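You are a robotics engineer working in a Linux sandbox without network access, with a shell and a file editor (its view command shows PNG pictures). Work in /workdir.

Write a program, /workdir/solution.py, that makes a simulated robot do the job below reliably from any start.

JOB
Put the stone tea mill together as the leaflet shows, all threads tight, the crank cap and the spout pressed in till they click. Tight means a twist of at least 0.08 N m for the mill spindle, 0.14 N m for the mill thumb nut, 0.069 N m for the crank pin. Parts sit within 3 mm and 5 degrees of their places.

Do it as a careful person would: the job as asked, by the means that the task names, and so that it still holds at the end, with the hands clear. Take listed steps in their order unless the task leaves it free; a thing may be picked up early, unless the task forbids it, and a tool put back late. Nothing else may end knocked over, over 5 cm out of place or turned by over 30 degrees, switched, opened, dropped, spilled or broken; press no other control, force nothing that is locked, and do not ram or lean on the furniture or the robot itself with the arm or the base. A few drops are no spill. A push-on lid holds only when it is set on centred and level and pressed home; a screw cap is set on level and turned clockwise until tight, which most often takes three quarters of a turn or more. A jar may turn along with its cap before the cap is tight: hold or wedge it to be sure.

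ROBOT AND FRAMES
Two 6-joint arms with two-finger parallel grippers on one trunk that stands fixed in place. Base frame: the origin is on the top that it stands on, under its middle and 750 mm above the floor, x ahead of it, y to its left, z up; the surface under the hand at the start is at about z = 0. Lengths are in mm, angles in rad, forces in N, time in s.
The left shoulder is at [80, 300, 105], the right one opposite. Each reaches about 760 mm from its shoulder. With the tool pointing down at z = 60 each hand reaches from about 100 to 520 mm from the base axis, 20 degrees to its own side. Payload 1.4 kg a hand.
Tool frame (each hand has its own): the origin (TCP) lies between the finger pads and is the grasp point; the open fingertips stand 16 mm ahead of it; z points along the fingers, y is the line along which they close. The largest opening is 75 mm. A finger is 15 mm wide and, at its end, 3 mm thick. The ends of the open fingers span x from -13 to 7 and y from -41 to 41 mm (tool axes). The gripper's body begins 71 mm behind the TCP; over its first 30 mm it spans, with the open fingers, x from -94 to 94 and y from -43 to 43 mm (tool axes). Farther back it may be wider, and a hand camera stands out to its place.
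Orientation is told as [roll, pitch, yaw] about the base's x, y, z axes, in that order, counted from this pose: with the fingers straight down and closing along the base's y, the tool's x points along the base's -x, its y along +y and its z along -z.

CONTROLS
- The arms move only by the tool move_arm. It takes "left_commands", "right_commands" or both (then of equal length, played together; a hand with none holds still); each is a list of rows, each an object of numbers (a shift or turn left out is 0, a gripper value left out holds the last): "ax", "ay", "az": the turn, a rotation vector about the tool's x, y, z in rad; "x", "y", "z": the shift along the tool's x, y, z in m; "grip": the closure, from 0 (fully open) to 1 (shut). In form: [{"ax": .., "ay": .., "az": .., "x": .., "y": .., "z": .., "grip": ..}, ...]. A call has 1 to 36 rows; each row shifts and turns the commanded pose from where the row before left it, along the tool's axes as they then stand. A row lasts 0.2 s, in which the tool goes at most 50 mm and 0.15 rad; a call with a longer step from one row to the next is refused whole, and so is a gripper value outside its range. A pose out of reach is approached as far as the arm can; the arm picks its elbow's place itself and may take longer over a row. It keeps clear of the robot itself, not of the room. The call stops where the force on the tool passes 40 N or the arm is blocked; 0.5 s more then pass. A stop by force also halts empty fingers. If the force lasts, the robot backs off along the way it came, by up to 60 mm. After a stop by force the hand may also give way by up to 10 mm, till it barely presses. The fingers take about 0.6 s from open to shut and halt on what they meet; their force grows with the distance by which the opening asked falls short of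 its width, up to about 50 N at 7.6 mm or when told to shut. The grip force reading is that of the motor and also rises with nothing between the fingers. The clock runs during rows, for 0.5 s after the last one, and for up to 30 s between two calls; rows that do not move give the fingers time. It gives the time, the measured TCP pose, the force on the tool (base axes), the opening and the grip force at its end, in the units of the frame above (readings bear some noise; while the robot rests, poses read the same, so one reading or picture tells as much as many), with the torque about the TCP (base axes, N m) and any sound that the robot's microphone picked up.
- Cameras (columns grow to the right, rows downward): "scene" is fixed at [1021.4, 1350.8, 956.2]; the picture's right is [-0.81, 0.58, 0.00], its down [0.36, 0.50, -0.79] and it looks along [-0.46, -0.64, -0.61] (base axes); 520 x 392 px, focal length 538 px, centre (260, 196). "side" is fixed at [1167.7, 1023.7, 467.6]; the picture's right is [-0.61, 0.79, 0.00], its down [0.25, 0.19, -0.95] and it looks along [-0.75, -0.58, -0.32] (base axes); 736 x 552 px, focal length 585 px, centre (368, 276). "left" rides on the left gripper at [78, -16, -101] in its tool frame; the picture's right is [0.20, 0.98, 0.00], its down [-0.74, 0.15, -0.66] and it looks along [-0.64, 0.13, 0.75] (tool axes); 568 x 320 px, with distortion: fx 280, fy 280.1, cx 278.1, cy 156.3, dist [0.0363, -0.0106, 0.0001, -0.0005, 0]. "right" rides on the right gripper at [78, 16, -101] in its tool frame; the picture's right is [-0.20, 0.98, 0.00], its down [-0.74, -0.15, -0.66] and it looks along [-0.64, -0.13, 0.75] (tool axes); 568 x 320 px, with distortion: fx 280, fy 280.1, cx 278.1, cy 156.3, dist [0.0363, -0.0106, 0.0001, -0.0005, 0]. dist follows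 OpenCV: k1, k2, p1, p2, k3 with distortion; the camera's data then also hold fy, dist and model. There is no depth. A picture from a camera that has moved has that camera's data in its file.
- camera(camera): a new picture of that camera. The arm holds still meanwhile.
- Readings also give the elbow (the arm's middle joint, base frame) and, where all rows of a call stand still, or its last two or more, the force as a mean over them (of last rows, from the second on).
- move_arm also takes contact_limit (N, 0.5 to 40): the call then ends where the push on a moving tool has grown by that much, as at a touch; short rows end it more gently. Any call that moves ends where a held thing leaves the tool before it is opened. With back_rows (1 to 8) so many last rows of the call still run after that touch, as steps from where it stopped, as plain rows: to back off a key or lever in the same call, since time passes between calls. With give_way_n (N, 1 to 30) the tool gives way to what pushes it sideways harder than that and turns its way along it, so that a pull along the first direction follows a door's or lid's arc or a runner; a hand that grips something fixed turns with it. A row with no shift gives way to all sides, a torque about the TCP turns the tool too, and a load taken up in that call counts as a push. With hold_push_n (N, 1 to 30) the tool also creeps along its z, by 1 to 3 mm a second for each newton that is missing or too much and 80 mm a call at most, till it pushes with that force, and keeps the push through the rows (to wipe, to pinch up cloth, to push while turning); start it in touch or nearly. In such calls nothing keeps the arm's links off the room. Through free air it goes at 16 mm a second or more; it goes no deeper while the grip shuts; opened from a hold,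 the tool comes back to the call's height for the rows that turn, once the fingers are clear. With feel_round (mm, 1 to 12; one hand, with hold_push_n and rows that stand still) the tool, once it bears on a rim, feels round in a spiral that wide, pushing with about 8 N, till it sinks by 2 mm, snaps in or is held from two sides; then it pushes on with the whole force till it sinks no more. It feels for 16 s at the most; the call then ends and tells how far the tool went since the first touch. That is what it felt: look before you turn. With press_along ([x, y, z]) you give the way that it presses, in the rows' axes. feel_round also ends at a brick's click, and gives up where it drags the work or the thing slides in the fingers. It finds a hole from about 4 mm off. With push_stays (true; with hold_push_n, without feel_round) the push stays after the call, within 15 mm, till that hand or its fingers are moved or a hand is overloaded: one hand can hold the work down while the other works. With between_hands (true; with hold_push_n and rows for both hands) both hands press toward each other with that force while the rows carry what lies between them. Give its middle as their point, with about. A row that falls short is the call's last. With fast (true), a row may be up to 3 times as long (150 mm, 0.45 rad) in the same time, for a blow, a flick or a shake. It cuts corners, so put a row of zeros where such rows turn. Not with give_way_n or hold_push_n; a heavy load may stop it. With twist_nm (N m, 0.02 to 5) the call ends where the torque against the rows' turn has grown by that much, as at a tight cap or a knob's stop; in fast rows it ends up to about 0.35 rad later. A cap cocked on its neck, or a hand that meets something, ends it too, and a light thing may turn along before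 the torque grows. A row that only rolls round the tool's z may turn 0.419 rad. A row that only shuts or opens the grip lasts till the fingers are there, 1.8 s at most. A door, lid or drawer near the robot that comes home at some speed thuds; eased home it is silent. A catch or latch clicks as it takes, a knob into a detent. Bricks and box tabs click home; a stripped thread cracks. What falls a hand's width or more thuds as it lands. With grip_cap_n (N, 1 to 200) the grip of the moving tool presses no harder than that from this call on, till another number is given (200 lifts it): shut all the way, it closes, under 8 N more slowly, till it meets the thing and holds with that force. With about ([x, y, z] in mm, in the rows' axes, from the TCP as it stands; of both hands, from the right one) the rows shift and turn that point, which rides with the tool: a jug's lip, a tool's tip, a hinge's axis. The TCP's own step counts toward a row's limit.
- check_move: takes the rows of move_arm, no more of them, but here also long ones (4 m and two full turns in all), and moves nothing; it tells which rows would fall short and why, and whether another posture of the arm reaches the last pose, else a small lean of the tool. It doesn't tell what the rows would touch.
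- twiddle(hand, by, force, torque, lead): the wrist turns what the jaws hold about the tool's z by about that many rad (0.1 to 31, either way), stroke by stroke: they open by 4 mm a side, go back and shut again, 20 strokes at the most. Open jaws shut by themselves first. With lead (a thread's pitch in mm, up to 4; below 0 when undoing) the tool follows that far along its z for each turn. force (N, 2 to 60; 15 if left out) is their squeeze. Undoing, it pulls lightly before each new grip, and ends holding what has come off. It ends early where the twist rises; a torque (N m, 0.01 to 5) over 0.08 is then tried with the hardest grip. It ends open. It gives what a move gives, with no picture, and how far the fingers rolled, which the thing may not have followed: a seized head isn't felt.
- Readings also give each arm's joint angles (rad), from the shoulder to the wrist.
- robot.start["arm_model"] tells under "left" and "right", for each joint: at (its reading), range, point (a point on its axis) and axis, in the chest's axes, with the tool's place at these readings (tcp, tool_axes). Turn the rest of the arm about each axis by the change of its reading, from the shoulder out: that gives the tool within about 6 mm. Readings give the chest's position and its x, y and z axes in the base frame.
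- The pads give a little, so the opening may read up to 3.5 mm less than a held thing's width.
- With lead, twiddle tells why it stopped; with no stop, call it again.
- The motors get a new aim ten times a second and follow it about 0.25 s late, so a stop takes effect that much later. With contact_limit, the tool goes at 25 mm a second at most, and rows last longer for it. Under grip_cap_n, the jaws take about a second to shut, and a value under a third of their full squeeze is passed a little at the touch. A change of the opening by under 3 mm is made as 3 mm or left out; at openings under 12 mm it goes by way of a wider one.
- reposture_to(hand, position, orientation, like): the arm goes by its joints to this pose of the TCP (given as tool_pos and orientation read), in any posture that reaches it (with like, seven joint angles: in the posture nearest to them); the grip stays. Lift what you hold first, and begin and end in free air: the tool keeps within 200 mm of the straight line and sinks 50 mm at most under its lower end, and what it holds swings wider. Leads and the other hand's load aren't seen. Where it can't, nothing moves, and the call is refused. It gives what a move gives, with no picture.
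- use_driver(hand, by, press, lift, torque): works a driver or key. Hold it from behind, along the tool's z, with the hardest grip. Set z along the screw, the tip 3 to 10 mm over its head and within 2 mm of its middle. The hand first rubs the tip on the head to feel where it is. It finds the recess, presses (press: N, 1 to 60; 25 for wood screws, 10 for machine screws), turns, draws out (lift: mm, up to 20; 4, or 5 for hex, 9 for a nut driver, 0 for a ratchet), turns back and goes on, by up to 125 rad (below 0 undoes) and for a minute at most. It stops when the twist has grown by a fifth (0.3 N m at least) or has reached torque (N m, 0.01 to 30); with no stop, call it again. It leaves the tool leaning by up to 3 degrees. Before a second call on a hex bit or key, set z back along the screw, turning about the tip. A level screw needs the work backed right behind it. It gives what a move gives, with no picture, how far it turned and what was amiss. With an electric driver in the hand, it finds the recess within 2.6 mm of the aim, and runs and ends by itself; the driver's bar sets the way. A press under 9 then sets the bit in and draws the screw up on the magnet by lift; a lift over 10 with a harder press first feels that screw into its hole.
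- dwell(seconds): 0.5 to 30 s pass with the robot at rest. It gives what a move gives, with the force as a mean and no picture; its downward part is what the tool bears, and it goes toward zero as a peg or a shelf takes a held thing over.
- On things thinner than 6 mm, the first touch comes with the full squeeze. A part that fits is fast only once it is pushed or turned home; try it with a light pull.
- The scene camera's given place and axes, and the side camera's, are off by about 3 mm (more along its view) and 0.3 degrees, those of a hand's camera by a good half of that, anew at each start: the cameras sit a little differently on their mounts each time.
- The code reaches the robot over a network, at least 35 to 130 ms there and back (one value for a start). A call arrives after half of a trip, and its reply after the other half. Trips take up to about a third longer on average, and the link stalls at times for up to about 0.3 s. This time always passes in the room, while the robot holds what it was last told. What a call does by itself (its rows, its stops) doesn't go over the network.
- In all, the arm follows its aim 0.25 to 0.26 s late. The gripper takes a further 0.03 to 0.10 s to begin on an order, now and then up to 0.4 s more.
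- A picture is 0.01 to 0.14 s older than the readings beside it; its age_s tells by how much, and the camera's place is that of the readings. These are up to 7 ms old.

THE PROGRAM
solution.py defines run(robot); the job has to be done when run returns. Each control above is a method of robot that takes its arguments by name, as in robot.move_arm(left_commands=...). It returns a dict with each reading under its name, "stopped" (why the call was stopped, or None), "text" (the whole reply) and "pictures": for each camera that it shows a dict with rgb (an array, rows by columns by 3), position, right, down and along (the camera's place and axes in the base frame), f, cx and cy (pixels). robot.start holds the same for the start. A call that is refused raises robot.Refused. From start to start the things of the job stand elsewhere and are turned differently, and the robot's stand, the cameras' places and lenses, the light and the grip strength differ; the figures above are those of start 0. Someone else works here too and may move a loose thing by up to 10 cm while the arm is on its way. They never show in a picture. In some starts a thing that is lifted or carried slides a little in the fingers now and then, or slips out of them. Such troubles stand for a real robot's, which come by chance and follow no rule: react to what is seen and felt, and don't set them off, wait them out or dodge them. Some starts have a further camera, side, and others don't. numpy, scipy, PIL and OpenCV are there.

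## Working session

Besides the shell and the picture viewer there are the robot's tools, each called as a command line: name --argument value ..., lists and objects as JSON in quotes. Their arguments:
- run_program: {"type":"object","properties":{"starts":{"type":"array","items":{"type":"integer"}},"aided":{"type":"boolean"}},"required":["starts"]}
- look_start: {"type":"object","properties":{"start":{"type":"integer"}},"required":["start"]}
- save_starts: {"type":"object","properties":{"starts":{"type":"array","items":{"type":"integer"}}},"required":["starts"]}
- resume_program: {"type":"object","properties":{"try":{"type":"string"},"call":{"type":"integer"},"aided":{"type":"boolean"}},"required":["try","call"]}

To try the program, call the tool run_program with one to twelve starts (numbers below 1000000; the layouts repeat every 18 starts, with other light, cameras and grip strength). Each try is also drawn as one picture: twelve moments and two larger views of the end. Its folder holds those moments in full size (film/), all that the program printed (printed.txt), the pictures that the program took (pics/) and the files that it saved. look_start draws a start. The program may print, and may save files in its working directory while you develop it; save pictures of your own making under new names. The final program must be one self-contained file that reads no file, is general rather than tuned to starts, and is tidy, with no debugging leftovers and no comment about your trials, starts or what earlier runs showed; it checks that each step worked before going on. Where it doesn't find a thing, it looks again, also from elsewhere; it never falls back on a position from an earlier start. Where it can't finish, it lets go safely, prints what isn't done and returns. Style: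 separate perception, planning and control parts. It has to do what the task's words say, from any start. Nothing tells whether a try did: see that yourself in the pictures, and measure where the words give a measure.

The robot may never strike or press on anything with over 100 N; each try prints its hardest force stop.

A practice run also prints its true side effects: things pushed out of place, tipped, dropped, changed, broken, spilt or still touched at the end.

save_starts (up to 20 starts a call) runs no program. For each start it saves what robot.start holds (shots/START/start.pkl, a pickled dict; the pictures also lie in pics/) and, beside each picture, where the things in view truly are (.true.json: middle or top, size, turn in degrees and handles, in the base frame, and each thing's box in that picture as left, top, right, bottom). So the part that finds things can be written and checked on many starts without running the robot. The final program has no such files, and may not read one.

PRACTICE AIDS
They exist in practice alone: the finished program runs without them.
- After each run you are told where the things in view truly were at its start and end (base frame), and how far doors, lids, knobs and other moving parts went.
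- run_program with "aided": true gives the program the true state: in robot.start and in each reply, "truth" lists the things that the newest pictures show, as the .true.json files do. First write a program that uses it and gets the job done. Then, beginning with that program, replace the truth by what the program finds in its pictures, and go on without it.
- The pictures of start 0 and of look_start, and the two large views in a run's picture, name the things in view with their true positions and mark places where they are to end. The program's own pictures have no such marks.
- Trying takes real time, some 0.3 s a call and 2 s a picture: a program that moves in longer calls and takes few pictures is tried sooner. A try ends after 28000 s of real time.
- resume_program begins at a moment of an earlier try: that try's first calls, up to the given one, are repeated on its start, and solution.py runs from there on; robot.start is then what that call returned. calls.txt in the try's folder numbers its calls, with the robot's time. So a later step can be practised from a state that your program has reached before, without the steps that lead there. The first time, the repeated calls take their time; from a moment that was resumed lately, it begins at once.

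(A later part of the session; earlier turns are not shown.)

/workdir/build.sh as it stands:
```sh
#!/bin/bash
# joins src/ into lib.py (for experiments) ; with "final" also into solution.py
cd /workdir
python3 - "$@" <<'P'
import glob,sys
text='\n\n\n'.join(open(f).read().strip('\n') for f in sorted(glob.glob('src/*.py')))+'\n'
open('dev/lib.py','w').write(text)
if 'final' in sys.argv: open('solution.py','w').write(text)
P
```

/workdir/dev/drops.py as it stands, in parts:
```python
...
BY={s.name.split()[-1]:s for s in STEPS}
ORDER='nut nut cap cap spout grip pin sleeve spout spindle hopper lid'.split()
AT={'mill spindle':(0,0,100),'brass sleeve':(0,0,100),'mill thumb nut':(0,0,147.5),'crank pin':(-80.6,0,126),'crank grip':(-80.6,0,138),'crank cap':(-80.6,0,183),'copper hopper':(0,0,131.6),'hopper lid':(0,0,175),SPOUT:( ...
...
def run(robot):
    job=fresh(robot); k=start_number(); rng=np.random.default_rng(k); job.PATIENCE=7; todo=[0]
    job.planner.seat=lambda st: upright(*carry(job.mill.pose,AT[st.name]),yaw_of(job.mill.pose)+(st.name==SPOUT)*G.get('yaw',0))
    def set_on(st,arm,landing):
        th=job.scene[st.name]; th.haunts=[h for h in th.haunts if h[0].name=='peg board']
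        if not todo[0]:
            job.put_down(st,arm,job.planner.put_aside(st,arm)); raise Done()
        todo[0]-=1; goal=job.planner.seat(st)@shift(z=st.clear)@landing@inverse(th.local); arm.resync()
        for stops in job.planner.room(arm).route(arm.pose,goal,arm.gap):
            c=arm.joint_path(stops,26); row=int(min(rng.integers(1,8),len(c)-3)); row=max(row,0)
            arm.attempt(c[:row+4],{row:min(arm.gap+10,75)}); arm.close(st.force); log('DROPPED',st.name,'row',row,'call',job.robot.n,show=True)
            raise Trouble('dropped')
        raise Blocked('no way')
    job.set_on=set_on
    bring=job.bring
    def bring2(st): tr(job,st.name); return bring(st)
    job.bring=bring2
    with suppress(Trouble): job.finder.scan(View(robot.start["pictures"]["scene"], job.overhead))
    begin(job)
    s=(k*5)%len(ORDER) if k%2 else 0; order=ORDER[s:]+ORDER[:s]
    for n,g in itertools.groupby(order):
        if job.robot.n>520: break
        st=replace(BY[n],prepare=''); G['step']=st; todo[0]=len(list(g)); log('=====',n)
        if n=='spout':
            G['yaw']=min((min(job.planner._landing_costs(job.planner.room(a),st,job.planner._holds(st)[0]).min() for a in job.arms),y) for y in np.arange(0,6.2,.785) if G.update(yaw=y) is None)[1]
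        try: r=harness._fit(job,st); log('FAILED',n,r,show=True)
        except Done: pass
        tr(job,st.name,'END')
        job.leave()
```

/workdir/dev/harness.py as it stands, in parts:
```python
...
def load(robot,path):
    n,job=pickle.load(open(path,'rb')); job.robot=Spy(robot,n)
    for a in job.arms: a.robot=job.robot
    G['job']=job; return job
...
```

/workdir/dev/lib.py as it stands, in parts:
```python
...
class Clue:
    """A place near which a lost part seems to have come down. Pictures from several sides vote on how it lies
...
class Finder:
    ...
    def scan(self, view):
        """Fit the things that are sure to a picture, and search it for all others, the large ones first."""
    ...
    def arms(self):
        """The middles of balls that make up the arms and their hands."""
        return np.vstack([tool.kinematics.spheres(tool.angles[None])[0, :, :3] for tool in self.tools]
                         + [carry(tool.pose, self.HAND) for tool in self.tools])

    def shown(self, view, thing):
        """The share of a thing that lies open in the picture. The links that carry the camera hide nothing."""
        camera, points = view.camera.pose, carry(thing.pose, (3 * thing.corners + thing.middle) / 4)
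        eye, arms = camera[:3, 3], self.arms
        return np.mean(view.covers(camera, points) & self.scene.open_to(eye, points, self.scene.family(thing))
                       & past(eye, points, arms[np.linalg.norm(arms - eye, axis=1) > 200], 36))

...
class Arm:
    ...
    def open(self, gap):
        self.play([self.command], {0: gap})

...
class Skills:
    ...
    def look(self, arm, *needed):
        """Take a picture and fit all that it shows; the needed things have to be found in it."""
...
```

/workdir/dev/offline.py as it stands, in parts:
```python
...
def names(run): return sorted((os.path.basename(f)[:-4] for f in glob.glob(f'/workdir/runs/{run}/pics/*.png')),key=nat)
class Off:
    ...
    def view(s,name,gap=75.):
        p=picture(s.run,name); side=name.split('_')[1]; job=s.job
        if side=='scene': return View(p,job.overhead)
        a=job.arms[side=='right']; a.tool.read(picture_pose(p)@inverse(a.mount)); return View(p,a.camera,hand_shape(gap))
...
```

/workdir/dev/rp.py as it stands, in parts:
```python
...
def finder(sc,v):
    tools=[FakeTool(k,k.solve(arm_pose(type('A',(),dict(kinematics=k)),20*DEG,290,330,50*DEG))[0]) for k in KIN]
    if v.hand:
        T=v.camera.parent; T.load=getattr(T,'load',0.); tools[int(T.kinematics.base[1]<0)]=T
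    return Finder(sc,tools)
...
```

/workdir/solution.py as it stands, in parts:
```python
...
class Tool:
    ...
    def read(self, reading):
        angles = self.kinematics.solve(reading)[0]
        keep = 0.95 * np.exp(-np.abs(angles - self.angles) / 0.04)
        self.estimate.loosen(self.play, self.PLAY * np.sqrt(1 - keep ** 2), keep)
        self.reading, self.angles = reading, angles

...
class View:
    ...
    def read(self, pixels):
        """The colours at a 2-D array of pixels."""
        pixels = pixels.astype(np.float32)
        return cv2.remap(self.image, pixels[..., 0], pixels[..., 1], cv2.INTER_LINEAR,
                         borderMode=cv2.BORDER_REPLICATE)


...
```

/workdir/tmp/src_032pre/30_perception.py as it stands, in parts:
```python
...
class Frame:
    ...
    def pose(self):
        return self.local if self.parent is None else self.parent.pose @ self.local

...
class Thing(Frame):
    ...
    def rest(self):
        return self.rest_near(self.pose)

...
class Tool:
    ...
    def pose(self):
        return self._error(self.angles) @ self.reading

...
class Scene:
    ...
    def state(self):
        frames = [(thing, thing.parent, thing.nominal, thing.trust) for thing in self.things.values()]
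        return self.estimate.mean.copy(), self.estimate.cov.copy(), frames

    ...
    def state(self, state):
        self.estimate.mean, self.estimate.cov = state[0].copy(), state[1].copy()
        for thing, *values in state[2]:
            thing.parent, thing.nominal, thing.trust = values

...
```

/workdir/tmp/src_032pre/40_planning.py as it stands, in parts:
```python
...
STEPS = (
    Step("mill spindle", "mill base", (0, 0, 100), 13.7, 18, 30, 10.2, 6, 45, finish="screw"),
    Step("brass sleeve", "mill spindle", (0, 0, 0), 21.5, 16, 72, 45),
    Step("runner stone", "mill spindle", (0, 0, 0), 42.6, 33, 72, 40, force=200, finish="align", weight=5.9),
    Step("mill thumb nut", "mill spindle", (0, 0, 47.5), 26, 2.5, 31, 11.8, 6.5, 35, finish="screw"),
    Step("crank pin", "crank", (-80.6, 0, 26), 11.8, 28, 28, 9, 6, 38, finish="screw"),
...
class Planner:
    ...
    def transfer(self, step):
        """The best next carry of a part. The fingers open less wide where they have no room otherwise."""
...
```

```bash
cd /workdir; sed -n 1,330p src/60_job.py
```

```text
# ======================================================================================================
# The job
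# ======================================================================================================

class Skills:
    """Looking and moving about. One arm works at a time, while the other rests."""

    GOOD = 0.5
    SLIDE = np.array([2.0, 0.15, 2.5, 0.004, 0.04, 0.004])

    def __init__(self, robot):
        self.robot, self.scene = robot, Scene()
        self.arms, self.active = [Arm(robot, side, self.scene) for side in ("left", "right")], None
        self.overhead = Frame(self.scene.estimate)
        self.overhead.put(None, picture_pose(robot.start["pictures"]["scene"]), spread(3, 5, 0.005, 0.005))
        self.finder = Finder(self.scene, [arm.tool for arm in self.arms])
        self.planner, self.watch = Planner(self.scene, self.arms, self.finder), self.finder.watch
        self.mill, self.runner, self.crank = (self.scene[name] for name in ("mill base", "runner stone", "crank"))
        self.glances = defaultdict(list)  # the poses at which each thing has been looked for

    # ---- looking -------------------------------------------------------------------------------------

    def calibrate(self, arm, view):
        """Fit the open fingers, which tells where the camera sits on the hand."""
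        hand, view.hand, arm.fingers.shape = view.hand, None, finger_shape(arm.gap)
        self.scene.observe(view, [arm.fingers], 0.55)
        view.hand = hand

    def guesses(self, thing):
        """Allow for a slight chance move of a thing, and list the larger ones that it may have made, each with
        its handicap. A held thing drops between the fingers or, less likely, tips there."""
        if isinstance(thing.parent, Tool):
            thing.loosen(0.08 * self.SLIDE, shift(*PAD))
            plumb = pose(turn((0, np.arctan2(*-thing.parent.pose[2, (0, 2)]), 0)), PAD)
            overlap = carry(thing.pose, thing.corners)[:, 2].max() - carry(thing.parent.pose, TIP)[2]
            drops = [(0.1, partial(thing.loosen, np.r_[0.1 * drop, 0.15, 1, 0.004, 0.002 * drop, 0.004], plumb,
                                   np.r_[0, 0, drop, 0, 0, 0])) for drop in np.arange(1.5, overlap, 2.0)]
            tips = [(0.18 + abs(swing) / 2, partial(thing.loosen, self.SLIDE, plumb, np.r_[0, 0, drop, 0, swing, 0]))
                    for swing in (0, 0.1, -0.1, 0.2, -0.2, 0.3, -0.3) for drop in (0, 5)]
            return drops + tips
        if thing is self.crank:
            self.runner.stir(0, 0, 0.02)
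            swings = (0.1, -0.1, 0.22, -0.22, 0.34, -0.34)
            return [(0.1, partial(self.runner.stir, 0, 0, 0.05, swing)) for swing in swings]
        thing.stir(0.5, 0.03, 0.005)
        swings = (0, np.pi) if thing.name == SPOUT or thing.fallen else (0,)
        handicap = 0.04 if thing.name == SPOUT and not thing.parent else 0.1
        return [(handicap, partial(thing.stir, 3.5, 0.1, 0.03, swing)) for swing in swings]

    def look(self, arm, *needed):
        """Take a picture and fit all that it shows; the needed things have to be found in it."""
        scene, view = self.scene, arm.view()
        guesses = {thing: self.guesses(thing) for thing in needed}
        groups = {thing: [thing] for thing in needed}
        if self.crank in needed:
            groups[self.crank] += [rider for rider in scene.family(self.crank)[1:] if rider not in needed]
        others = [thing for thing in scene.in_view(view)
                  if thing not in sum(groups.values(), []) and not thing.rides_on(arm.tool)]
        riders = [thing for thing in others if any(map(thing.rides_on, needed))]
        shares = scene.observe(view, [thing for thing in others if thing not in riders], self.GOOD)
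        for thing in self.finder.missed(view, shares):
            self.doubt(thing)
        for thing in needed:
            held, least = thing.parent is arm.tool, 0.33 if thing is self.crank else 0.45
            share = scene.choose(view, groups[thing], guesses[thing], least)
            share = self.finder.refit(view, thing, share) or share
            if held and (share < 0.25 or not arm.holds):
                raise Trouble(f"the {thing.name} has slipped")
            if not held and share < least:
                self.doubt(thing)
                raise Trouble(f"the {thing.name} isn't where it was")
            thing.trust = Thing.SURE
        scene.observe(view, riders, self.GOOD)
        return view

    def bearers(self, thing):
        """The crank, if the thing goes round with it."""
        return [self.crank] * (thing is self.crank or thing.rides_on(self.crank))

    def doubt(self, thing):
        """Have a thing searched for again. One on a peg may have been moved with its board, or off its peg."""
        if thing.parent is self.scene["peg board"]:
            thing.anchor = thing.pose[:3, 3]
            self.doubt(thing.parent)
        thing.trust = Thing.LOST if thing.parent and thing is not self.crank else Thing.SIGHTED
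        self.glances[thing] = []

    def loaded(self, arm):
        return any(thing.parent is arm.tool for thing in self.scene.found)

    def look_out(self, arm, tool):
        self.travel(arm, tool, None if self.loaded(arm) else FULL_GAP)

    def inspect(self, thing):
        """Look at a thing from a place that shows it well."""
        arm, tool = self.planner.close_up([(thing, thing.pose)], self.active)
        self.look_out(arm, tool)
        self.look(arm, thing)

    def overview(self):
        return View(self.robot.camera(camera="scene")["pictures"]["scene"], self.overhead)

    def leads(self, wanted):
        """The things that deserve a closer look, each with the pose at which to look for it."""
        def glances(thing, frame):
            return sum(separation(frame, other)[0] < 50 for other in self.glances[thing])

        leads = [(thing, thing.pose, 2 if thing.name in BYSTANDERS else 3) for thing in self.scene.found
                 if thing.trust == Thing.SIGHTED and len(self.glances[thing]) < (6 if thing.name in BYSTANDERS else 12)]
        leads += [(clue.thing, shift(*clue.place), 4 - rank) for rank, clue in enumerate(self.watch.clues)
                  if clue.thing in wanted and clue.thing.trust < Thing.SURE]
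        leads += [(thing, host.pose @ local, 1) for thing in wanted if thing.trust == Thing.LOST
                  for host, local in thing.haunts if not host.lost]
        leads = [(thing, frame) for thing, frame, most in leads if glances(thing, frame) < most]
        return sorted(leads, key=lambda lead: (lead[0].name in BYSTANDERS, glances(*lead)))

    @reckoning()
    def survey(self, wanted):
        """Look round, from ever new places, until the wanted things are found and nothing is in doubt."""
        table = table_points(self.arms)
        seen, overhead_turn = np.zeros(len(table)), 4 if self.active and self.watch.part not in wanted else 0
        self.glances.update({thing: [] for thing in wanted})
        for count in range(30):
            lost = [thing for thing in wanted
                    if thing.lost or thing.trust < Thing.SURE and thing.name not in BYSTANDERS]
            leads = self.leads(wanted)
            if not lost and not leads:
                return
            if count == overhead_turn:
                self.park()
                self.finder.scan(self.overview())
                continue
            if leads:
                self.glances[leads[0][0]].append(leads[0][1])
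                arm, tool = self.planner.close_up(leads, self.active)
            else:
                worths = np.full(len(table), 0.05)
                for thing in [thing for thing in lost + [self.mill] if thing.known][:1]:
                    middle = thing.pose[:3, 3] if thing.anchor is None else thing.anchor
                    worths += self.watch.odds(thing, table) / (1 + ((table - middle) ** 2).sum(1) / 200 ** 2)
                detail = 0.9 if min(thing.size for thing in lost) < 60 else 0.4
                arm, tool, shown = self.planner.viewpoint(table, worths, seen, detail, self.active)
                if np.maximum(shown - seen, 0).sum() < 8:
                    return
                seen = np.maximum(seen, shown)
            arm.failures.append((tool, 1.0))
            with suppress(Blocked):
                self.look_out(arm, tool)
            self.finder.scan(self.active.view())

    # ---- moving about --------------------------------------------------------------------------------

    def travel(self, arm, goal, gap=None, then=None):
        """Go to a pose by a clear way, if the robot can follow it and go on from there to the pose then."""
        if self.active not in (None, arm):
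            self.park()
        self.active, arm.aim = arm, goal if then is None else then
        arm.resync()
        onward = [] if then is None else [arm.tool.reading_for(then)]
        take_off = [arm.pose, shift(z=30) @ arm.pose] if arm.lift < arm.tool.load else []
        ways = self.planner.room(arm).route(take_off[-1] if take_off else arm.pose, goal, max(gap or 0, arm.gap))
        for stops in itertools.islice(ways, 5):
            commands = arm.joint_path([*take_off, *stops], 26 if self.loaded(arm) else 42)
            if arm.allows(commands + onward):
                row = sum(separation(commands[0], command)[0] < 40 for command in commands[:-1][:6])
                arm.play(commands, {} if gap is None else {row: gap})
                arm.lift = arm.tool.load
                return arm.resync()
        raise Blocked(f"the {arm.side} arm has no clear way")

    def park(self):
        if self.active:
            self.travel(self.active, rest_pose(self.active))
        self.active = None

    def reach_for(self, arm, thing, grasp, gap):
        """Bring the open hand round a thing; grasp is the tool's pose in the thing's frame."""
        planned = thing.pose @ grasp

        def approach(back):
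            distance, angle = separation(planned, thing.pose @ grasp)
            if distance > 15 or angle > 15 * DEG:
                raise Trouble(f"the {thing.name} lies otherwise than planned")
            arm.go(thing.pose @ grasp @ shift(z=-back))

        self.travel(arm, self.planner.room(arm).backed(planned, 70), gap, planned)
        self.calibrate(arm, self.look(arm, *self.bearers(thing), thing))
        approach(26)
        self.look(arm, thing)
        approach(6)
        arm.go(thing.pose @ grasp)
        arm.settle(thing.pose @ grasp, PAD, 1.3, 1.3, 2)

    def let_go(self, arm):
        if arm.lift:
            arm.play(arm.bearing(0.0))
        arm.tool.load = 0.0
        if arm.holds:
            arm.open(opening(arm.gap + 1, NARROW))
        arm.go(self.planner.room(arm).backed(arm.pose, 50), 15)


class Assembly(Skills):
    """The leaflet's steps. Each raises Trouble where it goes wrong, and can be taken up again from there."""

    PATIENCE, FUMBLES = 12, 3
    PROBES = ((0, 0), (0, 0), (1.5, 0), (-1.5, 0), (0, 1.5), (0, -1.5), (3, 0), (-3, 0))

    def __init__(self, robot):
        super().__init__(robot)
        self.done, self.turned, self.fumbles = set(), 0.0, 0

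    # ---- carrying ------------------------------------------------------------------------------------

    def pick(self, step, transfer):
        """Take a part and lift it. One that is taken askew turns its face toward the pads."""
        thing, arm, closing = self.scene[step.name], transfer.arm, transfer.grasp[:3, 1]
        self.reach_for(arm, thing, transfer.grasp, transfer.gap)
        if thing.anchor is None:
            thing.anchor = thing.pose[:3, 3]
        arm.close(step.force)
        if not arm.spans(transfer.width):
            self.doubt(thing)
            raise Trouble(f"the fingers missed the {thing.name}")
        face = closing * (np.abs(closing) > 0.7 if step.name == SPOUT or abs(closing[2]) > 0.7 else (1, 1, 0))
        support, askew, self.fumbles = thing.parent, np.cross(unit(face), closing) @ transfer.grasp[:3, :3], 0
        thing.hand_to(arm.tool, spread(0.4, 0.3, 0.01, 0))
        self.watch.follow(thing)
        thing.loosen(np.r_[0, 1.5, 0, np.abs(askew) / 2 + (0.01, 0, 0.01)], shift(*PAD), np.r_[0, 0, 0, askew / 2])
        thing.loosen(spread(0, 0, 0, 0.02 * (thing.name in TURNED)))
        if support is self.scene["peg board"]:
            support.loosen(spread(1.5, 0, 0, 0.02))
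        if self.lift(step, arm):
            if transfer.stop is None:
                self.look(arm, thing)
            self.watch.see(self.overview(), self.finder.arms)

    def lift(self, step, arm):
        """Raise the held part straight off what it stands on, and tell whether that was done. A heavy one on the
        table is taken up only as it is carried off, since the outstretched arm can't hold it still."""
        thing = self.scene[step.name]
        beside, above, _ = self.misfit(step)
        arm.tool.load, arm.lift_point = step.weight, carry(thing.local, (0, 0, thing.middle[2]))
        if step.weight and beside >= 15:
            return False
        rise = step.clear - above if beside < 15 else 40 - thing.pose[2, 3] if thing.pose[2, 3] < 25 else 15
        start, taut = arm.pose, arm.bearing(step.weight)
        arm.play(taut + straight(taut[-1], shift(z=np.clip(rise, 0, 16)) @ taut[-1], 4))
        if rise > 16:
            arm.go(shift(z=rise) @ start)
        return True

    def put_down(self, step, arm, stop):
        """Leave the held part on the table, even if the picture fails to tell how it lies in the hand."""
        thing = self.scene[step.name]
        self.travel(arm, shift(z=30) @ stop @ inverse(thing.local), then=stop @ inverse(thing.local))
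        with suppress(Trouble):
            self.look(arm, thing)
        arm.go(shift(z=8) @ stop @ inverse(thing.local))
        arm.slide((stop[2, 3] - 3 - thing.pose[2, 3]) * UP, 4)
        thing.settle()
        self.let_go(arm)

    def set_on(self, step, arm, landing):
        """Lower the held part onto its seat. Where it stops at the mouth, probe round about."""
        thing, host = self.scene[step.name], self.scene[step.host]

        def goal(height, aside=(0, 0)):
            tool = self.planner.seat(step) @ shift(step.out, 0, height) @ landing @ inverse(thing.local)
            back = unit(tool[:3, 0] * (1, 1, 0))
            return shift(*aside[0] * back + aside[1] * np.cross(UP, back)) @ tool

        def line_up(tool, tolerance):
            arm.go(tool)
            arm.settle(tool, thing.local[:3, 3], tolerance, 2.5)

        def lower(height, pace):
            arm.slide((height - self.misfit(step)[1]) * UP, pace)

        def entered():
            beside, above, _ = self.misfit(step)
            return self.clicked(step) or beside < 7 and above < max(step.mouth - 3, (step.mouth + step.rest) / 2)

        self.travel(arm, goal(step.clear), then=goal(step.rest))
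        self.look(arm, thing, self.mill, *self.bearers(host))
        self.watch.see(self.overview(), self.finder.arms)
        if step.clear > step.mouth + 20:
            line_up(goal(step.clear - 4), 2.0)
        for aside in self.PROBES:
            line_up(goal(step.mouth + 6), 1.5)
            self.look(arm, thing, *self.bearers(host))
            line_up(goal(step.mouth + 3, aside), 0.7)
            lower(step.mouth - 8, 3)
            if step.snug:
                self.push(arm, thing.local[:3, 3], 32, lambda force: force >= 8 and not entered())
            if entered():
                break
        else:
            raise Jammed(f"the {thing.name} doesn't go on the {host.name}")
        if step.out:
            arm.slide(-(step.out + 3) * self.mill.pose[:3, 0], 2)
        while self.misfit(step)[1] > step.rest + 14:
            height = self.misfit(step)[1] - 11
            arm.go(goal(height), 4)
            if self.misfit(step)[1] > height + 7:
                arm.relax()
                break
        else:
            lower(min(step.rest - 4, self.misfit(step)[1]), 6)
        here = inverse(host.pose) @ thing.pose
        thing.put(host, upright(*step.seat, yaw_of(here)) @ shift(z=np.clip(self.misfit(step)[1], 0, step.rest + 1)),
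                  spread(0.7 + step.out, 2, 0.015, 0.02 * (thing.name in TURNED)))
        self.let_go(arm)

    def misfit(self, step):
        """How far a part lies beside its seat and above it, and how much it tilts."""
        here = inverse(self.planner.seat(step)) @ self.scene[step.name].pose
        return np.hypot(*here[:2, 3]), here[2, 3], tilt_of(here)

    def seated(self, step):
        thing, (beside, above, tilt) = self.scene[step.name], self.misfit(step)
        slack = 2 if step.finish == "press" else 1
        return thing.parent is self.scene[step.host] and (self.clicked(step) or (
            beside < 4.5 and -4 < above < step.rest + 3.5 * slack and tilt < 5 * DEG * slack))

    def clicked(self, step):
        return step.finish == "press" and any(arm.clicked for arm in self.arms)

    def bring(self, step):
        """Take a part to its seat, by way of the table where no single grasp serves or a grasp keeps failing."""
```

```bash
cd /workdir; sed -n 330,620p src/60_job.py
```

```text
        """Take a part to its seat, by way of the table where no single grasp serves or a grasp keeps failing."""
        thing, seat = self.scene[step.name], (self.scene[step.host], shift(*step.seat) @ shift(z=step.rest))
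        self.turned = 0.0
        for _ in range(7):
            stop, fallen = None, False
            if thing.rides_on(Tool):
                arm, = (arm for arm in self.arms if arm.tool is thing.parent)
            else:
                transfer = self.planner.transfer(step)
                arm, stop, fallen = transfer.arm, transfer.stop, thing.fallen
                self.pick(step, transfer)
            fit = stop is None and self.fumbles < self.FUMBLES and arm.spans(step.width)
            landing = self.planner.landing(step, arm) if fit else None
            if landing is None:
                self.put_down(step, arm, self.planner.put_aside(step, arm) if stop is None else stop)
                if self.fumbles >= self.FUMBLES:
                    self.doubt(thing)
                    raise Trouble(f"the {thing.name} didn't lie well in the hand")
                if fallen:
                    self.look(arm, thing)
                continue
            thing.haunts = [seat] + [haunt for haunt in thing.haunts if haunt[0] is not seat[0]]
            self.set_on(step, arm, landing)
            self.look(arm, *self.bearers(thing), thing)
            if self.seated(step):
                return
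            break
        raise Trouble(f"the {thing.name} isn't on its seat")

    # ---- turning and pressing ------------------------------------------------------------------------

    @staticmethod
    def arc(arm, place, grasp, start, end, angle=0.14):
        """Commands that swing the hand round the upright axis through a place."""
        lag = (arm.command - arm.tool.reading)[2, 3]
        azimuths = np.linspace(start, end, 2 + int(abs(end - start) / angle))[1:]
        return [shift(z=lag) @ arm.tool.reading_for(upright(*place, azimuth) @ grasp) for azimuth in azimuths]

    def take_for_turning(self, step, gap):
        """Bring an open hand round a seated part. Return the arm, the tool's pose at azimuth 0 over the part's
        foot, and the least, the present and the greatest azimuth."""
        thing = self.scene[step.name]
        arm, lean, *ends = self.planner.strokes(step)
        grasp, middle = hold(step.tip, lean), np.mean(ends)
        self.reach_for(arm, thing, inverse(thing.pose) @ upright(*thing.pose[:3, 3], middle) @ grasp, gap)
        for k, way in enumerate((-1, 1)):
            while not arm.allows(self.arc(arm, thing.pose[:3, 3], grasp, middle, ends[k] + 0.05 * way)):
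                ends[k] -= 0.15 * way
                if (ends[k] - middle) * way < 0:
                    raise Blocked(f"the {arm.side} arm can't turn the {thing.name}")
        return arm, grasp, ends[0], middle, ends[1]

    def screw(self, step):
        """Turn a part stroke by stroke until it is down and the twist has stayed high for three strokes."""
        thing, gap = self.scene[step.name], step.width + 18
        arm, grasp, low, middle, high = self.take_for_turning(step, gap)

        def tool(azimuth):
            return upright(*thing.pose[:3, 3], azimuth) @ grasp

        def azimuth():
            return middle + wrap(yaw_of(arm.pose @ inverse(grasp)) - middle)

        start, firm = middle, 0
        for count in range(20 + int(50 / (high - low))):
            arm.close(step.force)
            if not arm.spans(step.width):
                self.doubt(thing)
                raise Trouble(f"the fingers missed the {thing.name}")
            end = max(low, start - 0.45) if firm else low
            why = arm.attempt([arm.command] + self.arc(arm, thing.pose[:3, 3], grasp, start, end),
                              **({} if firm else dict(twist_nm=0.12)))
            if why and "torque" not in why:
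                raise Blocked(f"the {arm.side} arm {why}")
            turned = start - azimuth()
            self.turned += turned
            firm = firm + 1 if why or arm.sense("ft_torque")[2] > 0.13 else 0
            if not firm and self.misfit(step)[1] > 0:
                thing.nominal = shift(z=-0.9 * turned / (2 * np.pi)) @ thing.nominal
            if count % 4 == 0 or firm:
                thing.loosen(spread(0.3, 0.5, 0.005, 0))
                self.look(arm, *self.bearers(thing))
            if firm >= 3:
                if self.turned > 5.5 * 2 * np.pi or self.misfit(step)[1] < 1.5:
                    return self.let_go(arm)
                firm = 0
            arm.open(gap)
            start = min(high, azimuth() + 0.45) if firm else high
            arm.play(straight(arm.command, arm.command_for(tool(azimuth())))
                     + self.arc(arm, thing.pose[:3, 3], grasp, azimuth(), start, 0.25), fast=True)
            arm.settle(tool(start), PAD, 2.2, 1.5, 1)
        raise Trouble(f"the {thing.name} doesn't get tight")

    def align(self, step):
        """Turn the runner by its hub until the crank points away from the spout."""
        for _ in range(6):
            self.inspect(self.crank)
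            miss = wrap(yaw_of(self.mill.pose) - yaw_of(self.runner.pose))
            if abs(miss) < (6 if step is RUNNER else 2.5) * DEG:
                return
            arm, grasp, low, middle, high = self.take_for_turning(RUNNER, opening(RUNNER.width))
            swing, place = np.clip(miss, low - high, high - low), self.runner.pose[:3, 3]
            start = np.clip(middle, low - min(swing, 0), high - max(swing, 0))
            arm.play([arm.command] + self.arc(arm, place, grasp, middle, start))
            arm.close(45)
            self.runner.loosen(spread(0.3, 0.2, 0.003, 0.05), twist=np.r_[0, 0, 0, 0, 0, 0.93 * swing])
            arm.play(self.arc(arm, place, grasp, start, start + swing))
            arm.open(opening(RUNNER.width))
            arm.play(self.arc(arm, place, grasp, start + swing, middle))
            self.let_go(arm)
        raise Trouble("the crank doesn't turn")

    def swing(self, _step):
        """Where no hand could bring the spout in level, push the mill round by its board's front corner."""
        for _ in range(3):
            angle = self.planner.swing()
            if abs(angle) < DEG:
                return
            self.shove(angle)

    def shove(self, angle):
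        """Keep asking the hand to be a little inside the board: the push grows until the mill gives way."""
        mill, way = self.mill, np.sign(angle)
        arm, tool = self.planner.shove(angle)
        goal, lever = yaw_of(mill.pose) + angle, carry(tool, TIP)[0] - PIVOT[0, 3]

        def inside(depth, height=0.0):
            return mill.pose @ shift(0, way * depth, height) @ tool

        self.travel(arm, self.planner.room(arm).backed(inside(-16, 20), 30), 0.0, inside(-16))
        self.look(arm, mill)
        arm.go(inside(-16, 20))
        arm.go(inside(-16), 8)
        arm.settle(inside(-16), TIP, 3, 1.5)
        arm.go(inside(0), 6)
        for _ in range(14 + int(abs(angle) * lever / 6)):
            arm.go(inside(10), 6)
            _, depth, rise = carry(inverse(mill.pose) @ arm.pose, TIP) - carry(tool, TIP)
            if rise > 8:
                break
            swing = way * max(way * depth, 0) / lever
            mill.loosen(spread(30, 0, 0, 0.12) * np.sqrt(swing * angle), mill.local @ PIVOT, np.r_[[0] * 5, swing])
            if way * wrap(goal - yaw_of(mill.pose)) < DEG:
                break
        arm.relax()
        arm.go(inside(-14))
        arm.go(inside(-14, 25))
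        with suppress(Trouble):
            self.inspect(mill)
        self.survey([mill])

    @staticmethod
    def push(arm, point, most, enough=lambda force: False):
        """Press down at a point of the tool, harder and harder, until it clicks or the hand slips off."""
        start = carry(arm.pose, point)
        for force in range(4, most + 1, 4):
            if arm.clicked or arm.attempt(arm.bearing(-force, point)) or enough(force):
                break
            if np.linalg.norm(carry(arm.pose, point) - start) > 12 + force / 3 or arm.sense("ft_force")[2] > 34:
                break
        arm.attempt(arm.bearing(0.0))

    def press(self, step):
        """Push a part home with the shut fingertips."""
        thing = self.scene[step.name]
        if not self.clicked(step):
            arm, tool = self.planner.poke(step)
            above = self.planner.seat(step) @ shift(z=20) @ tool
            self.travel(arm, self.planner.room(arm).backed(above, 25), 0.0, self.planner.seat(step) @ tool)
            self.look(arm, *self.bearers(thing), thing)
            above = self.planner.seat(step) @ shift(z=14) @ tool
            arm.go(above)
            arm.settle(above, TIP, 1.0, 3)
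            arm.go(self.planner.seat(step) @ tool, 5)
            self.push(arm, TIP, 44)
            arm.slide(20 * UP)
            arm.go(self.planner.room(arm).backed(arm.pose, 30))
            thing.loosen(spread(1, 2, 0.03, 0))
            self.look(arm, *self.bearers(thing), thing)
        if not self.clicked(step):
            raise Trouble(f"the {thing.name} doesn't click")

    # ---- the steps -----------------------------------------------------------------------------------

    @reckoning()
    def work(self, step):
        """Do what is left of a step."""
        thing = self.scene[step.name]
        self.survey([self.mill, thing])
        for needed in (self.mill, thing):
            if needed.lost:
                for other in [other for other in self.scene.found if not other.parent]:
                    self.doubt(other)
                raise Missing(f"the {needed.name} isn't to be found")
        if self.seated(step):
            self.inspect(thing)
        if not self.seated(step):
            self.done.discard(step)
            if step.prepare and not thing.rides_on(Tool):
                getattr(self, step.prepare)(step)
            self.bring(step)
        if step not in self.done:
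            if step.finish:
                getattr(self, step.finish)(step)
            turn_left = yaw_of(thing.local) * (step is RUNNER)
            thing.put(thing.parent, upright(*step.seat, turn_left), spread(0.4, 0.4, 0.004, 0.02 * (step is RUNNER)))
            self.done.add(step)

    def recover(self, step, trouble):
        """Get the working hand clear, and note what has become of the part."""
        arm, thing = self.active, self.scene[step.name]
        if isinstance(trouble, Stuck):
            self.scene.forget_unsure()
            if not thing.rides_on(Tool):
                return self.doubt(thing)
        if arm is None:
            return
        if arm.aim is not None:
            arm.failures.append((arm.aim, 2 * BARRED if isinstance(trouble, Blocked) else 2.0))
        held = thing.parent is arm.tool
        arm.pause()
        if arm.strain > 10:
            arm.relax()
        if held:
            if arm.holds:
                self.fumbles += max(trouble.weight, 1)
                return self.lift(step, arm)
            thing.put(None, shift(*thing.pose[:2, 3]), np.zeros(6))
            thing.trust = Thing.LOST
        if held or self.planner.room(arm).judge(arm.pose[None], FULL_GAP)[0][0] < 25:
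            self.let_go(arm)

    def fit(self, step):
        """Work at a step until it is done. Return what stands in the way, or None."""
        for arm in self.arms:
            arm.failures, arm.clicked = [], False
        patience = self.PATIENCE
        while True:
            try:
                return self.work(step)
            except Trouble as trouble:
                with suppress(Trouble):
                    self.recover(step, trouble)
                patience -= trouble.weight
                if patience <= 0:
                    return trouble

    def review(self, step):
        """Look at a loose part once more, and put it back if it has been moved. Return what is amiss, or None."""
        thing = self.scene[step.name]
        with suppress(Trouble):
            return self.inspect(thing)
        with suppress(Trouble):
            self.survey([thing])
        if thing.lost:
            return Trouble("it can't be seen on its seat")
        return self.fit(step) if self.misfit(step)[0] > 15 else None

    def leave(self):
        """Put down what is still held, and take the hands away."""
        for step, arm, _ in itertools.product(STEPS, self.arms, range(self.FUMBLES + 2)):
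            try:
                if self.scene[step.name].parent is arm.tool:
                    self.put_down(step, arm, self.planner.put_aside(step, arm))
            except Trouble as trouble:
                with suppress(Trouble):
                    self.recover(step, trouble)
        with suppress(Trouble):
            self.park()

    def run(self):
        with suppress(Trouble), reckoning():
            self.finder.scan(View(self.robot.start["pictures"]["scene"], self.overhead))
        for arm in self.arms:
            arm.attempt(straight(arm.command, rest_pose(arm)))
        with suppress(Trouble):
            self.survey(list(self.scene.things.values()))
        for act, step in [(self.fit, step) for step in STEPS] + [(self.review, LID), (self.review, SIEVE)]:
            trouble = act(step)
            if trouble:
                self.done.discard(step)
                print(f"Stopped at the {step.name}: {trouble}.")
                break
        self.leave()
        missing = [step.name for step in STEPS if step not in self.done]
        print("Not fitted: " + ", ".join(missing) + "." if missing else "The mill is put together.")


def run(robot):
    Assembly(robot).run()
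```

```bash
cd /workdir; cat dev/offline.py; echo ------; cat tmp/o5.py; echo ------; grep -n "def begin" -A14 dev/harness.py; ls runs | grep 031
```

```text
"""replay the pictures of an unlogged run through the perception"""
from dv import *
def picture(run,name):
    p=json.load(open(f'/workdir/runs/{run}/pics/{name}.json')); p['rgb']=np.ascontiguousarray(cv2.imread(f'/workdir/runs/{run}/pics/{name}.png')[:,:,::-1]); return p
def names(run): return sorted((os.path.basename(f)[:-4] for f in glob.glob(f'/workdir/runs/{run}/pics/*.png')),key=nat)
class Off:
    def __init__(s,run,k):
        s.run=run; r=Fake(k); s.r=r
        s.job=job=Assembly(r)
        for a in job.arms:
            p=picture(run,'000_'+a.side); a.lens=View(p,a.camera,hand_shape(FULL_GAP))
        job.overhead.put(None,picture_pose(picture(run,'000_scene')),spread(3,5,.005,.005))
    def view(s,name,gap=75.):
        p=picture(s.run,name); side=name.split('_')[1]; job=s.job
        if side=='scene': return View(p,job.overhead)
        a=job.arms[side=='right']; a.tool.read(picture_pose(p)@inverse(a.mount)); return View(p,a.camera,hand_shape(gap))
    def rest(s):
        for a in s.job.arms: a.tool.read(rest_pose(a))
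def state(job,only=None):
    F=job.finder
    return ' '.join('%s%s%s'%(t.name.split()[-1],'-?!'[0 if t.lost else t.trust],'' if t.lost else '%.2f(%.0f,%.0f,%.0f;%.0f)'%(F.scores.get(t,0),*carry(t.pose,t.middle),tilt_of(t.pose)/DEG)) for t in job.scene.things.values() if (t.name in only if only else not(t.parent and t.trust==2)))
------
import sys; sys.path.insert(0,'/workdir/dev')
from offline import *
run='031_start116'; O,=pickle.load(open("tmp/o116.pkl","rb")); job=O.job; N=names(run); sp=job.scene['mill spindle']; sp.trust=0
S=job.scene.state
for pl in job.finder.watch.clues+[np.array([366,-122,80.]),np.array([420,0,12.])]:
  cl=Clue(job.scene,sp,pl); print('CLUE',pl)
  for n in '069_right 080_left 134_left 169_left 252_right 061_right 065_right'.split():
    job.scene.state=S; v=O.view(n); job.scene.observe(v,[t for t in job.scene.in_view(v) if t.trust==2],.5)
    t0=time.time()
    if cl.add(v) and len(cl.views)>1:
        t1=time.time()
        fs=list(itertools.islice((f for f in cl.favourites() if job.finder._vacant(sp,f)),3)); R=[cl.fit(f) for f in fs]
        print(n,len(cl.views),'votes %.2f'%(cl.votes.max()/len(cl.views)),' | '.join('%.2f %s %s %d'%(s,carry(f,sp.middle).round(),f[:3,2].round(2),job.finder._vacant(sp,f)) for s,f in R),'%.1f+%.1fs'%(t1-t0,time.time()-t1))
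    O.rest()
------
132:def begin(job):
133-    for arm in job.arms: arm.play(straight(arm.command,rest_pose(arm)))
134-    job.survey(list(job.scene.things.values())); log('SURVEY t',job.robot.t,show=True)
135-def ghosts(job):
136-    init=Room.__init__
137-    def more(room,scene,*a,**k):
138-        init(room,scene,*a,**k); M=job.mill.pose
139-        for n,p in(('runner stone',(0,0,100)),('crank',(0,0,100)),('copper hopper',(0,0,131)),('hopper lid',(0,0,174)),('crank grip',(-80.6,0,136)),('crank cap',(-80.6,0,180))):
140-            t=scene[n]; T=M@shift(*p); room.solids.append((t.shape,inverse(T),carry(T,t.middle),t.size))
141-    Room.__init__=more
142-_travel=Skills.travel
143-def travel(job,arm,goal,gap=None,then=None):
144-    try: return _travel(job,arm,goal,gap,then)
145-    except Trouble as e:
146-        if 'clear way' in str(e):
031_start108
031_start109
031_start110
031_start111
031_start112
031_start113
031_start114
031_start115
031_start116
031_start117
031_start118
031_start119
```

```bash
cd /workdir; grep -n "def transfer" -A110 src/40_planning.py
```

```text
299:    def transfer(self, step):
300-        """The best next carry of a part. The fingers open less wide where they have no room otherwise."""
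301-        options = []
302-        for play in (WIDE, NARROW):
303-            options += (self._rightings if self.scene[step.name].fallen else self._deliveries)(step, play)
304-            if any(option.cost < 8 for option in options):
305-                break
306-        if not any(np.isfinite(option.cost) for option in options):
307-            raise Stuck(f"no arm can bring the {step.name} to its place")
308-        return min(options, key=lambda option: option.cost)
309-
310-    def _deliveries(self, step, play):
311-        """Carries that take a standing part to its seat or, failing that, to a spot from where there is one."""
312-        thing, gap = self.scene[step.name], opening(step.width, play)
313-        holds, demerits = self._holds(step)
314-        turns, doubts = self._turns(step)
315-        rooms = [self.room(arm, thing) for arm in self.arms]
316-        takes = np.array([room.cost(thing.pose @ turns @ holds[:, None], gap, self.TAKE) for room in rooms])
317-        sets = np.array([self._landing_costs(room, step, holds) + self._favour(room.arm) for room in rooms])
318-        takes, sets = takes + demerits[:, None] + doubts, sets + demerits[:, None]
319-        total = takes[..., None] + sets[:, :, None]
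320-        if step is RUNNER:
321-            total += 0.15 * np.abs(wrap(AZIMUTHS[:, None] - AZIMUTHS))
322-        a, h, t, _ = np.unravel_index(total.argmin(), total.shape)
323-        yield Transfer(total.min(), self.arms[a], turns[t] @ holds[h], step.width, gap)
324-        if total.min() > sets.min() + 2.5:
325-            yield from itertools.islice(self._relays(step, gap, rooms, turns, takes, sets.min(2)), 6)
326-
327-    def free_spots(self, thing):
328-        """Places on the table with room for a thing, those nearest to the mill and not cramped first."""
329-        spots = table_points(self.arms, 35) * (1, 1, 0)
330-        radius = np.min([np.linalg.norm(spots[:, :2] - arm.kinematics.base, axis=1) for arm in self.arms], 0)
331-        spots = spots[(radius > 170) & (radius < 430) & (spots[:, 0] > 120) & self.finder.firm(spots)]
332-        others = [other for other in self.scene.known
333-                  if other not in self.scene.family(thing) and not other.rides_on(Tool)]
334-        room = np.min([other.distance(spots + 10 * UP) for other in others], 0) - thing.size
335-        demerits = np.linalg.norm(spots - self.mill.pose[:3, 3], axis=1) + 25 * np.maximum(25 - room, 0)
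336-        return spots[np.argsort(demerits)][room[np.argsort(demerits)] > 8]
337-
338-    def _relays(self, step, gap, rooms, turns, takes, sets):
339-        """Carries that leave a part on the table, placed so that a second one reaches its seat."""
340-        holds, firsts = self._holds(step)[0], takes.min(2)
341-        useful = np.isfinite(firsts) & (firsts <= np.sort(firsts, None)[:16].max())
342-        useful |= np.isfinite(sets) & (sets <= np.sort(sets, None)[:6].max())
343-        for spot in self.free_spots(self.scene[step.name]) if np.isfinite(firsts.min() + sets.min()) else ():
344-            stops = shift(*spot) @ spins(AZIMUTHS)
345-            costs = np.full((*useful.shape, len(stops)), np.inf)
346-            for room, cost, some in zip(rooms, costs, useful):
347-                cost[some] = room.cost(stops @ holds[some][:, None], gap, self.TAKE)
348-            second = (costs + sets[..., None]).min((0, 1))
349-            total = firsts[..., None] + costs + (second if step.name == SPOUT else second.min())
350-            a, h, s = np.unravel_index(total.argmin(), total.shape)
351-            if np.isfinite(total.min()):
352-                arm, spin = self.arms[a], turns[takes[a, h].argmin()]
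353-                yield Transfer(total.min() + 1, arm, spin @ holds[h], step.width, gap, stops[s] @ inverse(spin))
354-
355-    @staticmethod
356-    def _stands(thing):
357-        """The poses over the origin in which a fallen part may be let go, to end a quarter turn nearer to standing,
358-        and their demerits. A squat part drops the last bit."""
359-        tip, drops = turn_vector(thing.rest[:3, :3]), (0, 5, 10) if thing.name == SPOUT else (0, 2, 5)
360-        if thing.rest[2, 2] < -0.5:
361-            ends = [(way * (90 + short) * DEG, short / 20) for short in (0, 10, 20) for way in (1, -1)]
362-        else:
363-            steady = np.arctan2(np.abs(thing.corners[thing.corners[:, 2] < 1, 1]).max(), thing.middle[2])
364-            ends = [(share * steady, 6 * share ** 2) for share in (0, 0.25, 0.5)]
365-        return (np.array([shift(z=drop) @ laid(thing.corners, end * unit(tip)) for end, _ in ends for drop in drops]),
366-                np.array([demerit + drop / thing.size * 2 for _, demerit in ends for drop in drops]))
367-
368-    @staticmethod
369-    def _grips(thing, gap, points, yaws, sides):
370-        """The tool's poses in a fallen part's frame, and their demerits: round each of some points of it, with
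371-        the fingers closing at each yaw, and tipped to each side as far as both still reach down to the point."""
372-        grasps, demerits = [], []
373-        for point, yaw, side, lean in itertools.product(carry(thing.rest, points), yaws, sides, range(-35, 51, 10)):
374-            tip = max(point[2] - 10, 1 + gap / 2 * abs(np.sin(side)))
375-            if tip < max(point[2] - 3, 1.5):
376-                grasps.append(upright(*point, yaw) @ nudge([0, 0, 0, side, 0, 0]) @ shift(z=-point[2])
377-                              @ hold(tip, lean * DEG))
378-                demerits.append(8 * abs(side) + 3 * abs(np.sin(2 * yaw)) * thing.turns(thing.rest))
379-        return inverse(thing.rest) @ np.array(grasps), np.array(demerits)
380-
381-    def _fetching_grips(self, step, play):
382-        """All the ways to take hold of a fallen part, by its width across the fingers."""
383-        thing, sides = self.scene[step.name], np.arange(-20, 21, 10) * DEG
384-        length, breadth = 2 * thing.middle[2], step.width
385-        points = [(0, 0, z) for z in step.tip + np.array([5, 12, -4, 19]) if 6 < z <= length - 1]
386-        if step.name == SPOUT:
387-            length, breadth, _ = np.ptp(carry(thing.rest, thing.corners), axis=0)
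388-            points = [(x, 0, 9) for x in (0, -15, 10)]
389-        ways = [(step.width, points[:1], AZIMUTHS, [0])]
390-        if thing.turns(thing.rest):
391-            askew = (-40, -20, 0, 20, 40) if thing.size < 20 else (-20, 0, 20)
392-            yaws = np.add.outer((0, 180), askew).ravel() * DEG
393-            ways = [(breadth, points, yaws, sides), (length, [thing.middle], [-np.pi / 2, np.pi / 2], sides)]
394-        for width, *way in ways:
395-            yield width, *self._grips(thing, opening(width, play), *way)
396-
397-    def _rightings(self, step, play):
398-        """Carries in which the hand rolls a fallen part about the line along which the fingers close, and others
399-        that only fetch it to where that can be done."""
400-        thing, spots = self.scene[step.name], self.free_spots(self.scene[step.name])[:24:4]
401-        width, point, yaw = (65, (0, 0, 4), np.pi / 2) if step.name == SPOUT else (step.width, (0, 0, step.tip + 12), 0)
402-        grasps = self._grips(thing, 0, [point], (yaw, yaw + np.pi), [0])[0]
403-        turns, (stands, demerits) = spins([0] if thing.turns(thing.rest) else AZIMUTHS), self._stands(thing)
404-        places = np.array([shift(*spot) @ spins(AZIMUTHS) for spot in spots]).reshape(-1, 1, 4, 4)
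405-        stops, lays, onward = (places @ stands).reshape(-1, 4, 4), places @ thing.rest, np.inf
406-        costs = {arm: partial(self.room(arm, thing).cost, offsets=self.TAKE) for arm in self.arms if len(spots)}
407-        for arm, cost in costs.items():
408-            gap = opening(width, play)
409-            ups = np.array([(cost(places @ stands @ grasp, gap) + demerits).ravel() for grasp in grasps])
```

```bash
cd /workdir; sed -n 409,440p src/40_planning.py; grep -n "def fallen" -B1 -A6 src/30_perception.py; grep -n "def adrift" -B1 -A6 src/30_perception.py;  grep -n "def astray" -B1 -A6 src/30_perception.py; grep -n "def _turns" -A14 src/40_planning.py
cat > tmp/o6.py <<'P'
import sys; sys.path.insert(0,'/workdir/dev')
from offline import *
run='031_start116'; O,=pickle.load(open("tmp/o116.pkl","rb")); job=O.job; N=names(run); sp=job.scene['mill spindle']; sp.trust=0
W=job.finder.watch; print(W.part and W.part.name, W.clues)
W.clues=[Clue(job.scene,sp,c if isinstance(c,np.ndarray) else c.place) for c in W.clues]
for n in '069_right 080_left 134_left 169_left 252_right'.split():
    v=O.view(n); t0=time.time(); job.finder.scan(v); print(n,state(job,['mill spindle','brass sleeve']),'%.1fs'%(time.time()-t0)); O.rest()
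print('fallen',sp.fallen,'adrift',sp.adrift,sp.parent and sp.parent.name)
step=[s for s in STEPS if s.name=='mill spindle'][0]
try:
    t=job.planner.transfer(step); print(t.cost,t.arm.side,t.gap,t.stop is None,(sp.pose@t.grasp).round(2))
except Trouble as e: print('TROUBLE',e)
for n in [n for n in N if int(n.split('_')[0])>=360 and 'scene' not in n][:6]:
    S=job.scene.state; v=O.view(n); a=job.arms[n.endswith('right')]; a.view=lambda: v
    if job.finder.shown(v,sp)>.6:
        try: job.look(a,sp); print(n,'accepted',state(job,['mill spindle']))
        except Trouble as e: print(n,e)
    else: print(n,'not shown')
    job.scene.state=S; O.rest()
P
timeout 400 python3 tmp/o6.py
```

```text
            ups = np.array([(cost(places @ stands @ grasp, gap) + demerits).ravel() for grasp in grasps])
            onward = np.minimum(onward, (cost(lays @ grasps, gap) + ups.min(1)).min(1))
            for take, grasp, up in zip(cost(thing.pose @ turns @ grasps[:, None], gap), grasps, ups):
                spin = turns[take.argmin()]
                yield Transfer(take.min() + up.min(), arm, spin @ grasp, width, gap, stops[up.argmin()] @ inverse(spin))
        for (width, grasps, demerits), arm in itertools.product(self._fetching_grips(step, play), costs):
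            gap = opening(width, play)
            takes = costs[arm](thing.pose @ grasps, gap) + demerits + 3
            for k in np.argsort(takes)[:min(np.isfinite(takes).sum(), 10)]:
                total = takes[k] + costs[arm](lays[:, 0] @ grasps[k], gap) + onward
                yield Transfer(total.min(), arm, grasps[k], width, gap, lays[total.argmin(), 0])

    def put_aside(self, step, arm):
        """A pose on the table, or a little over it, to which the arm can bring the part that it holds."""
        thing, room = self.scene[step.name], self.room(arm)
        as_held = laid(thing.corners, turn_vector(thing.pose[:3, :3]))
        for rest, drop, spot in itertools.product([*thing.rests, as_held], (0, 5, 12), self.free_spots(thing)):
            stops = shift(*spot + drop * UP) @ spins(AZIMUTHS) @ rest
            costs = room.cost(stops @ inverse(thing.local), opening(arm.gap), self.TAKE)
            if costs.min() < BARRED:
                return stops[costs.argmin()]
        raise Stuck(f"there is no room to put the {thing.name} down")

    def poke(self, step):
        """The arm and the pose in which its shut fingertips stand on top of a part that is to be pressed in.
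        On the spout they lie across both walls."""
        thing, options = self.scene[step.name], []
        point, azimuths = (0, 0, 16), AZIMUTHS
        if step.name == SPOUT:
            point, azimuths = (-3, 0, 12), np.array([-110, -100, -90, -80, -70, 70, 80, 90, 100, 110]) * DEG
        ways = list(itertools.product(azimuths, np.arange(5, 41, 5) * DEG, np.arange(-30, 31, 10) * DEG))
        demerits = np.array([3 * (lean - 20 * DEG) ** 2 + 3 * side ** 2 for _, lean, side in ways])
117-    @property
118:    def fallen(self):
119-        return self.rest is not self.rests[0]
120-
121-    @property
122-    def astray(self):
123-        """Whether it may lie in any way, having left a hand or a peg."""
124-        return self.anchor is not None and self.name in FALLS
126-    @property
127:    def adrift(self):
128-        """Whether it is astray and lies neither in a hand nor in a place that is made for it."""
129-        haunts = [host.pose @ local for host, local in self.haunts if host.known and not self.fallen]
130-        return self.astray and not self.rides_on(Tool) and all(separation(self.pose, one)[0] > 10 for one in haunts)
131-
132-    def put(self, parent, local, sigmas):
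133-        if isinstance(self.parent, Tool):
121-    @property
122:    def astray(self):
123-        """Whether it may lie in any way, having left a hand or a peg."""
124-        return self.anchor is not None and self.name in FALLS
125-
126-    @property
127-    def adrift(self):
128-        """Whether it is astray and lies neither in a hand nor in a place that is made for it."""
275:    def _turns(step):
276-        """The turns about its own axis with which a part may be taken, and their demerits. The spout may be
277-        taken tipped sideways, with the hand raised so that the lower finger stays clear."""
278-        if step.name != SPOUT:
279-            return spins(AZIMUTHS), 0 * AZIMUTHS
280-        tips = np.arange(-15, 16, 5) * DEG
281-        return (np.array([shift(z=25 * abs(np.sin(tip)) + 9 * np.cos(tip)) @ nudge([0, 0, 0, tip, 0, 0])
282-                          @ shift(z=-9) for tip in tips]), 100 * tips ** 2)
283-
284-    @staticmethod
285-    def _landings(step):
286-        return spins([0] if step.name == SPOUT else AZIMUTHS)
287-
288-    def _landing_costs(self, room, step, holds):
289-        offsets = ((0, 0), (step.clear / 3, 0), (step.clear, 0), (0, 25))
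mill spindle [array([329.43,  55.69,  22.01]), array([322.93, 105.46,  22.05]), array([335.94,   5.79,  21.97])]
069_right spindle- sleeve!0.00(320,36,30;0) 17.5s
080_left spindle!0.76(328,53,43;18) sleeve!0.00(320,36,30;0) 28.2s
134_left spindle!0.76(329,55,43;19) sleeve!0.00(320,36,30;0) 0.3s
169_left spindle!0.76(330,55,41;19) sleeve!0.00(319,36,30;0) 0.3s
252_right spindle!0.76(330,54,41;19) sleeve!0.00(320,36,30;0) 0.2s
fallen False adrift True peg board
0.8386876829998574 right 37.7 True [[ -0.58  -0.8    0.17 327.83]
 [ -0.72   0.59   0.36  50.66]
 [ -0.39   0.09  -0.92  43.61]
 [  0.     0.     0.     1.  ]]
361_right not shown
365_right accepted spindle!0.76(330,54,41;19)
370_left accepted spindle!0.76(330,55,40;19)
374_left not shown
379_right not shown
382_right not shown
```

```bash
cd /workdir; python3 - <<'P'
s=open('dev/drops.py').read()
s=s.replace("s=(k*5)%len(ORDER) if k%2 else 0;","s=(k*5)%len(ORDER);")
s=s.replace("ORDER='nut nut cap cap spout grip pin sleeve spout spindle hopper lid'.split()","ORDER='nut spindle cap pin spout grip nut sleeve cap spout spindle lid'.split()")
s=s.replace("row=int(min(rng.integers(1,8),len(c)-3))","row=int(min(rng.integers(0,8) if rng.random()<.8 else rng.integers(0,len(c)),len(c)-3))")
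s=s.replace("job.robot.n>520","job.robot.n>380")
open('dev/drops.py','w').write(s)
P
./build.sh; cp dev/drops.py solution.py; python3 -c "import solution" && echo ok; df -h /workdir | tail -1
```

```text
ok
/dev/vda        252G   17G   65G  21% /
```

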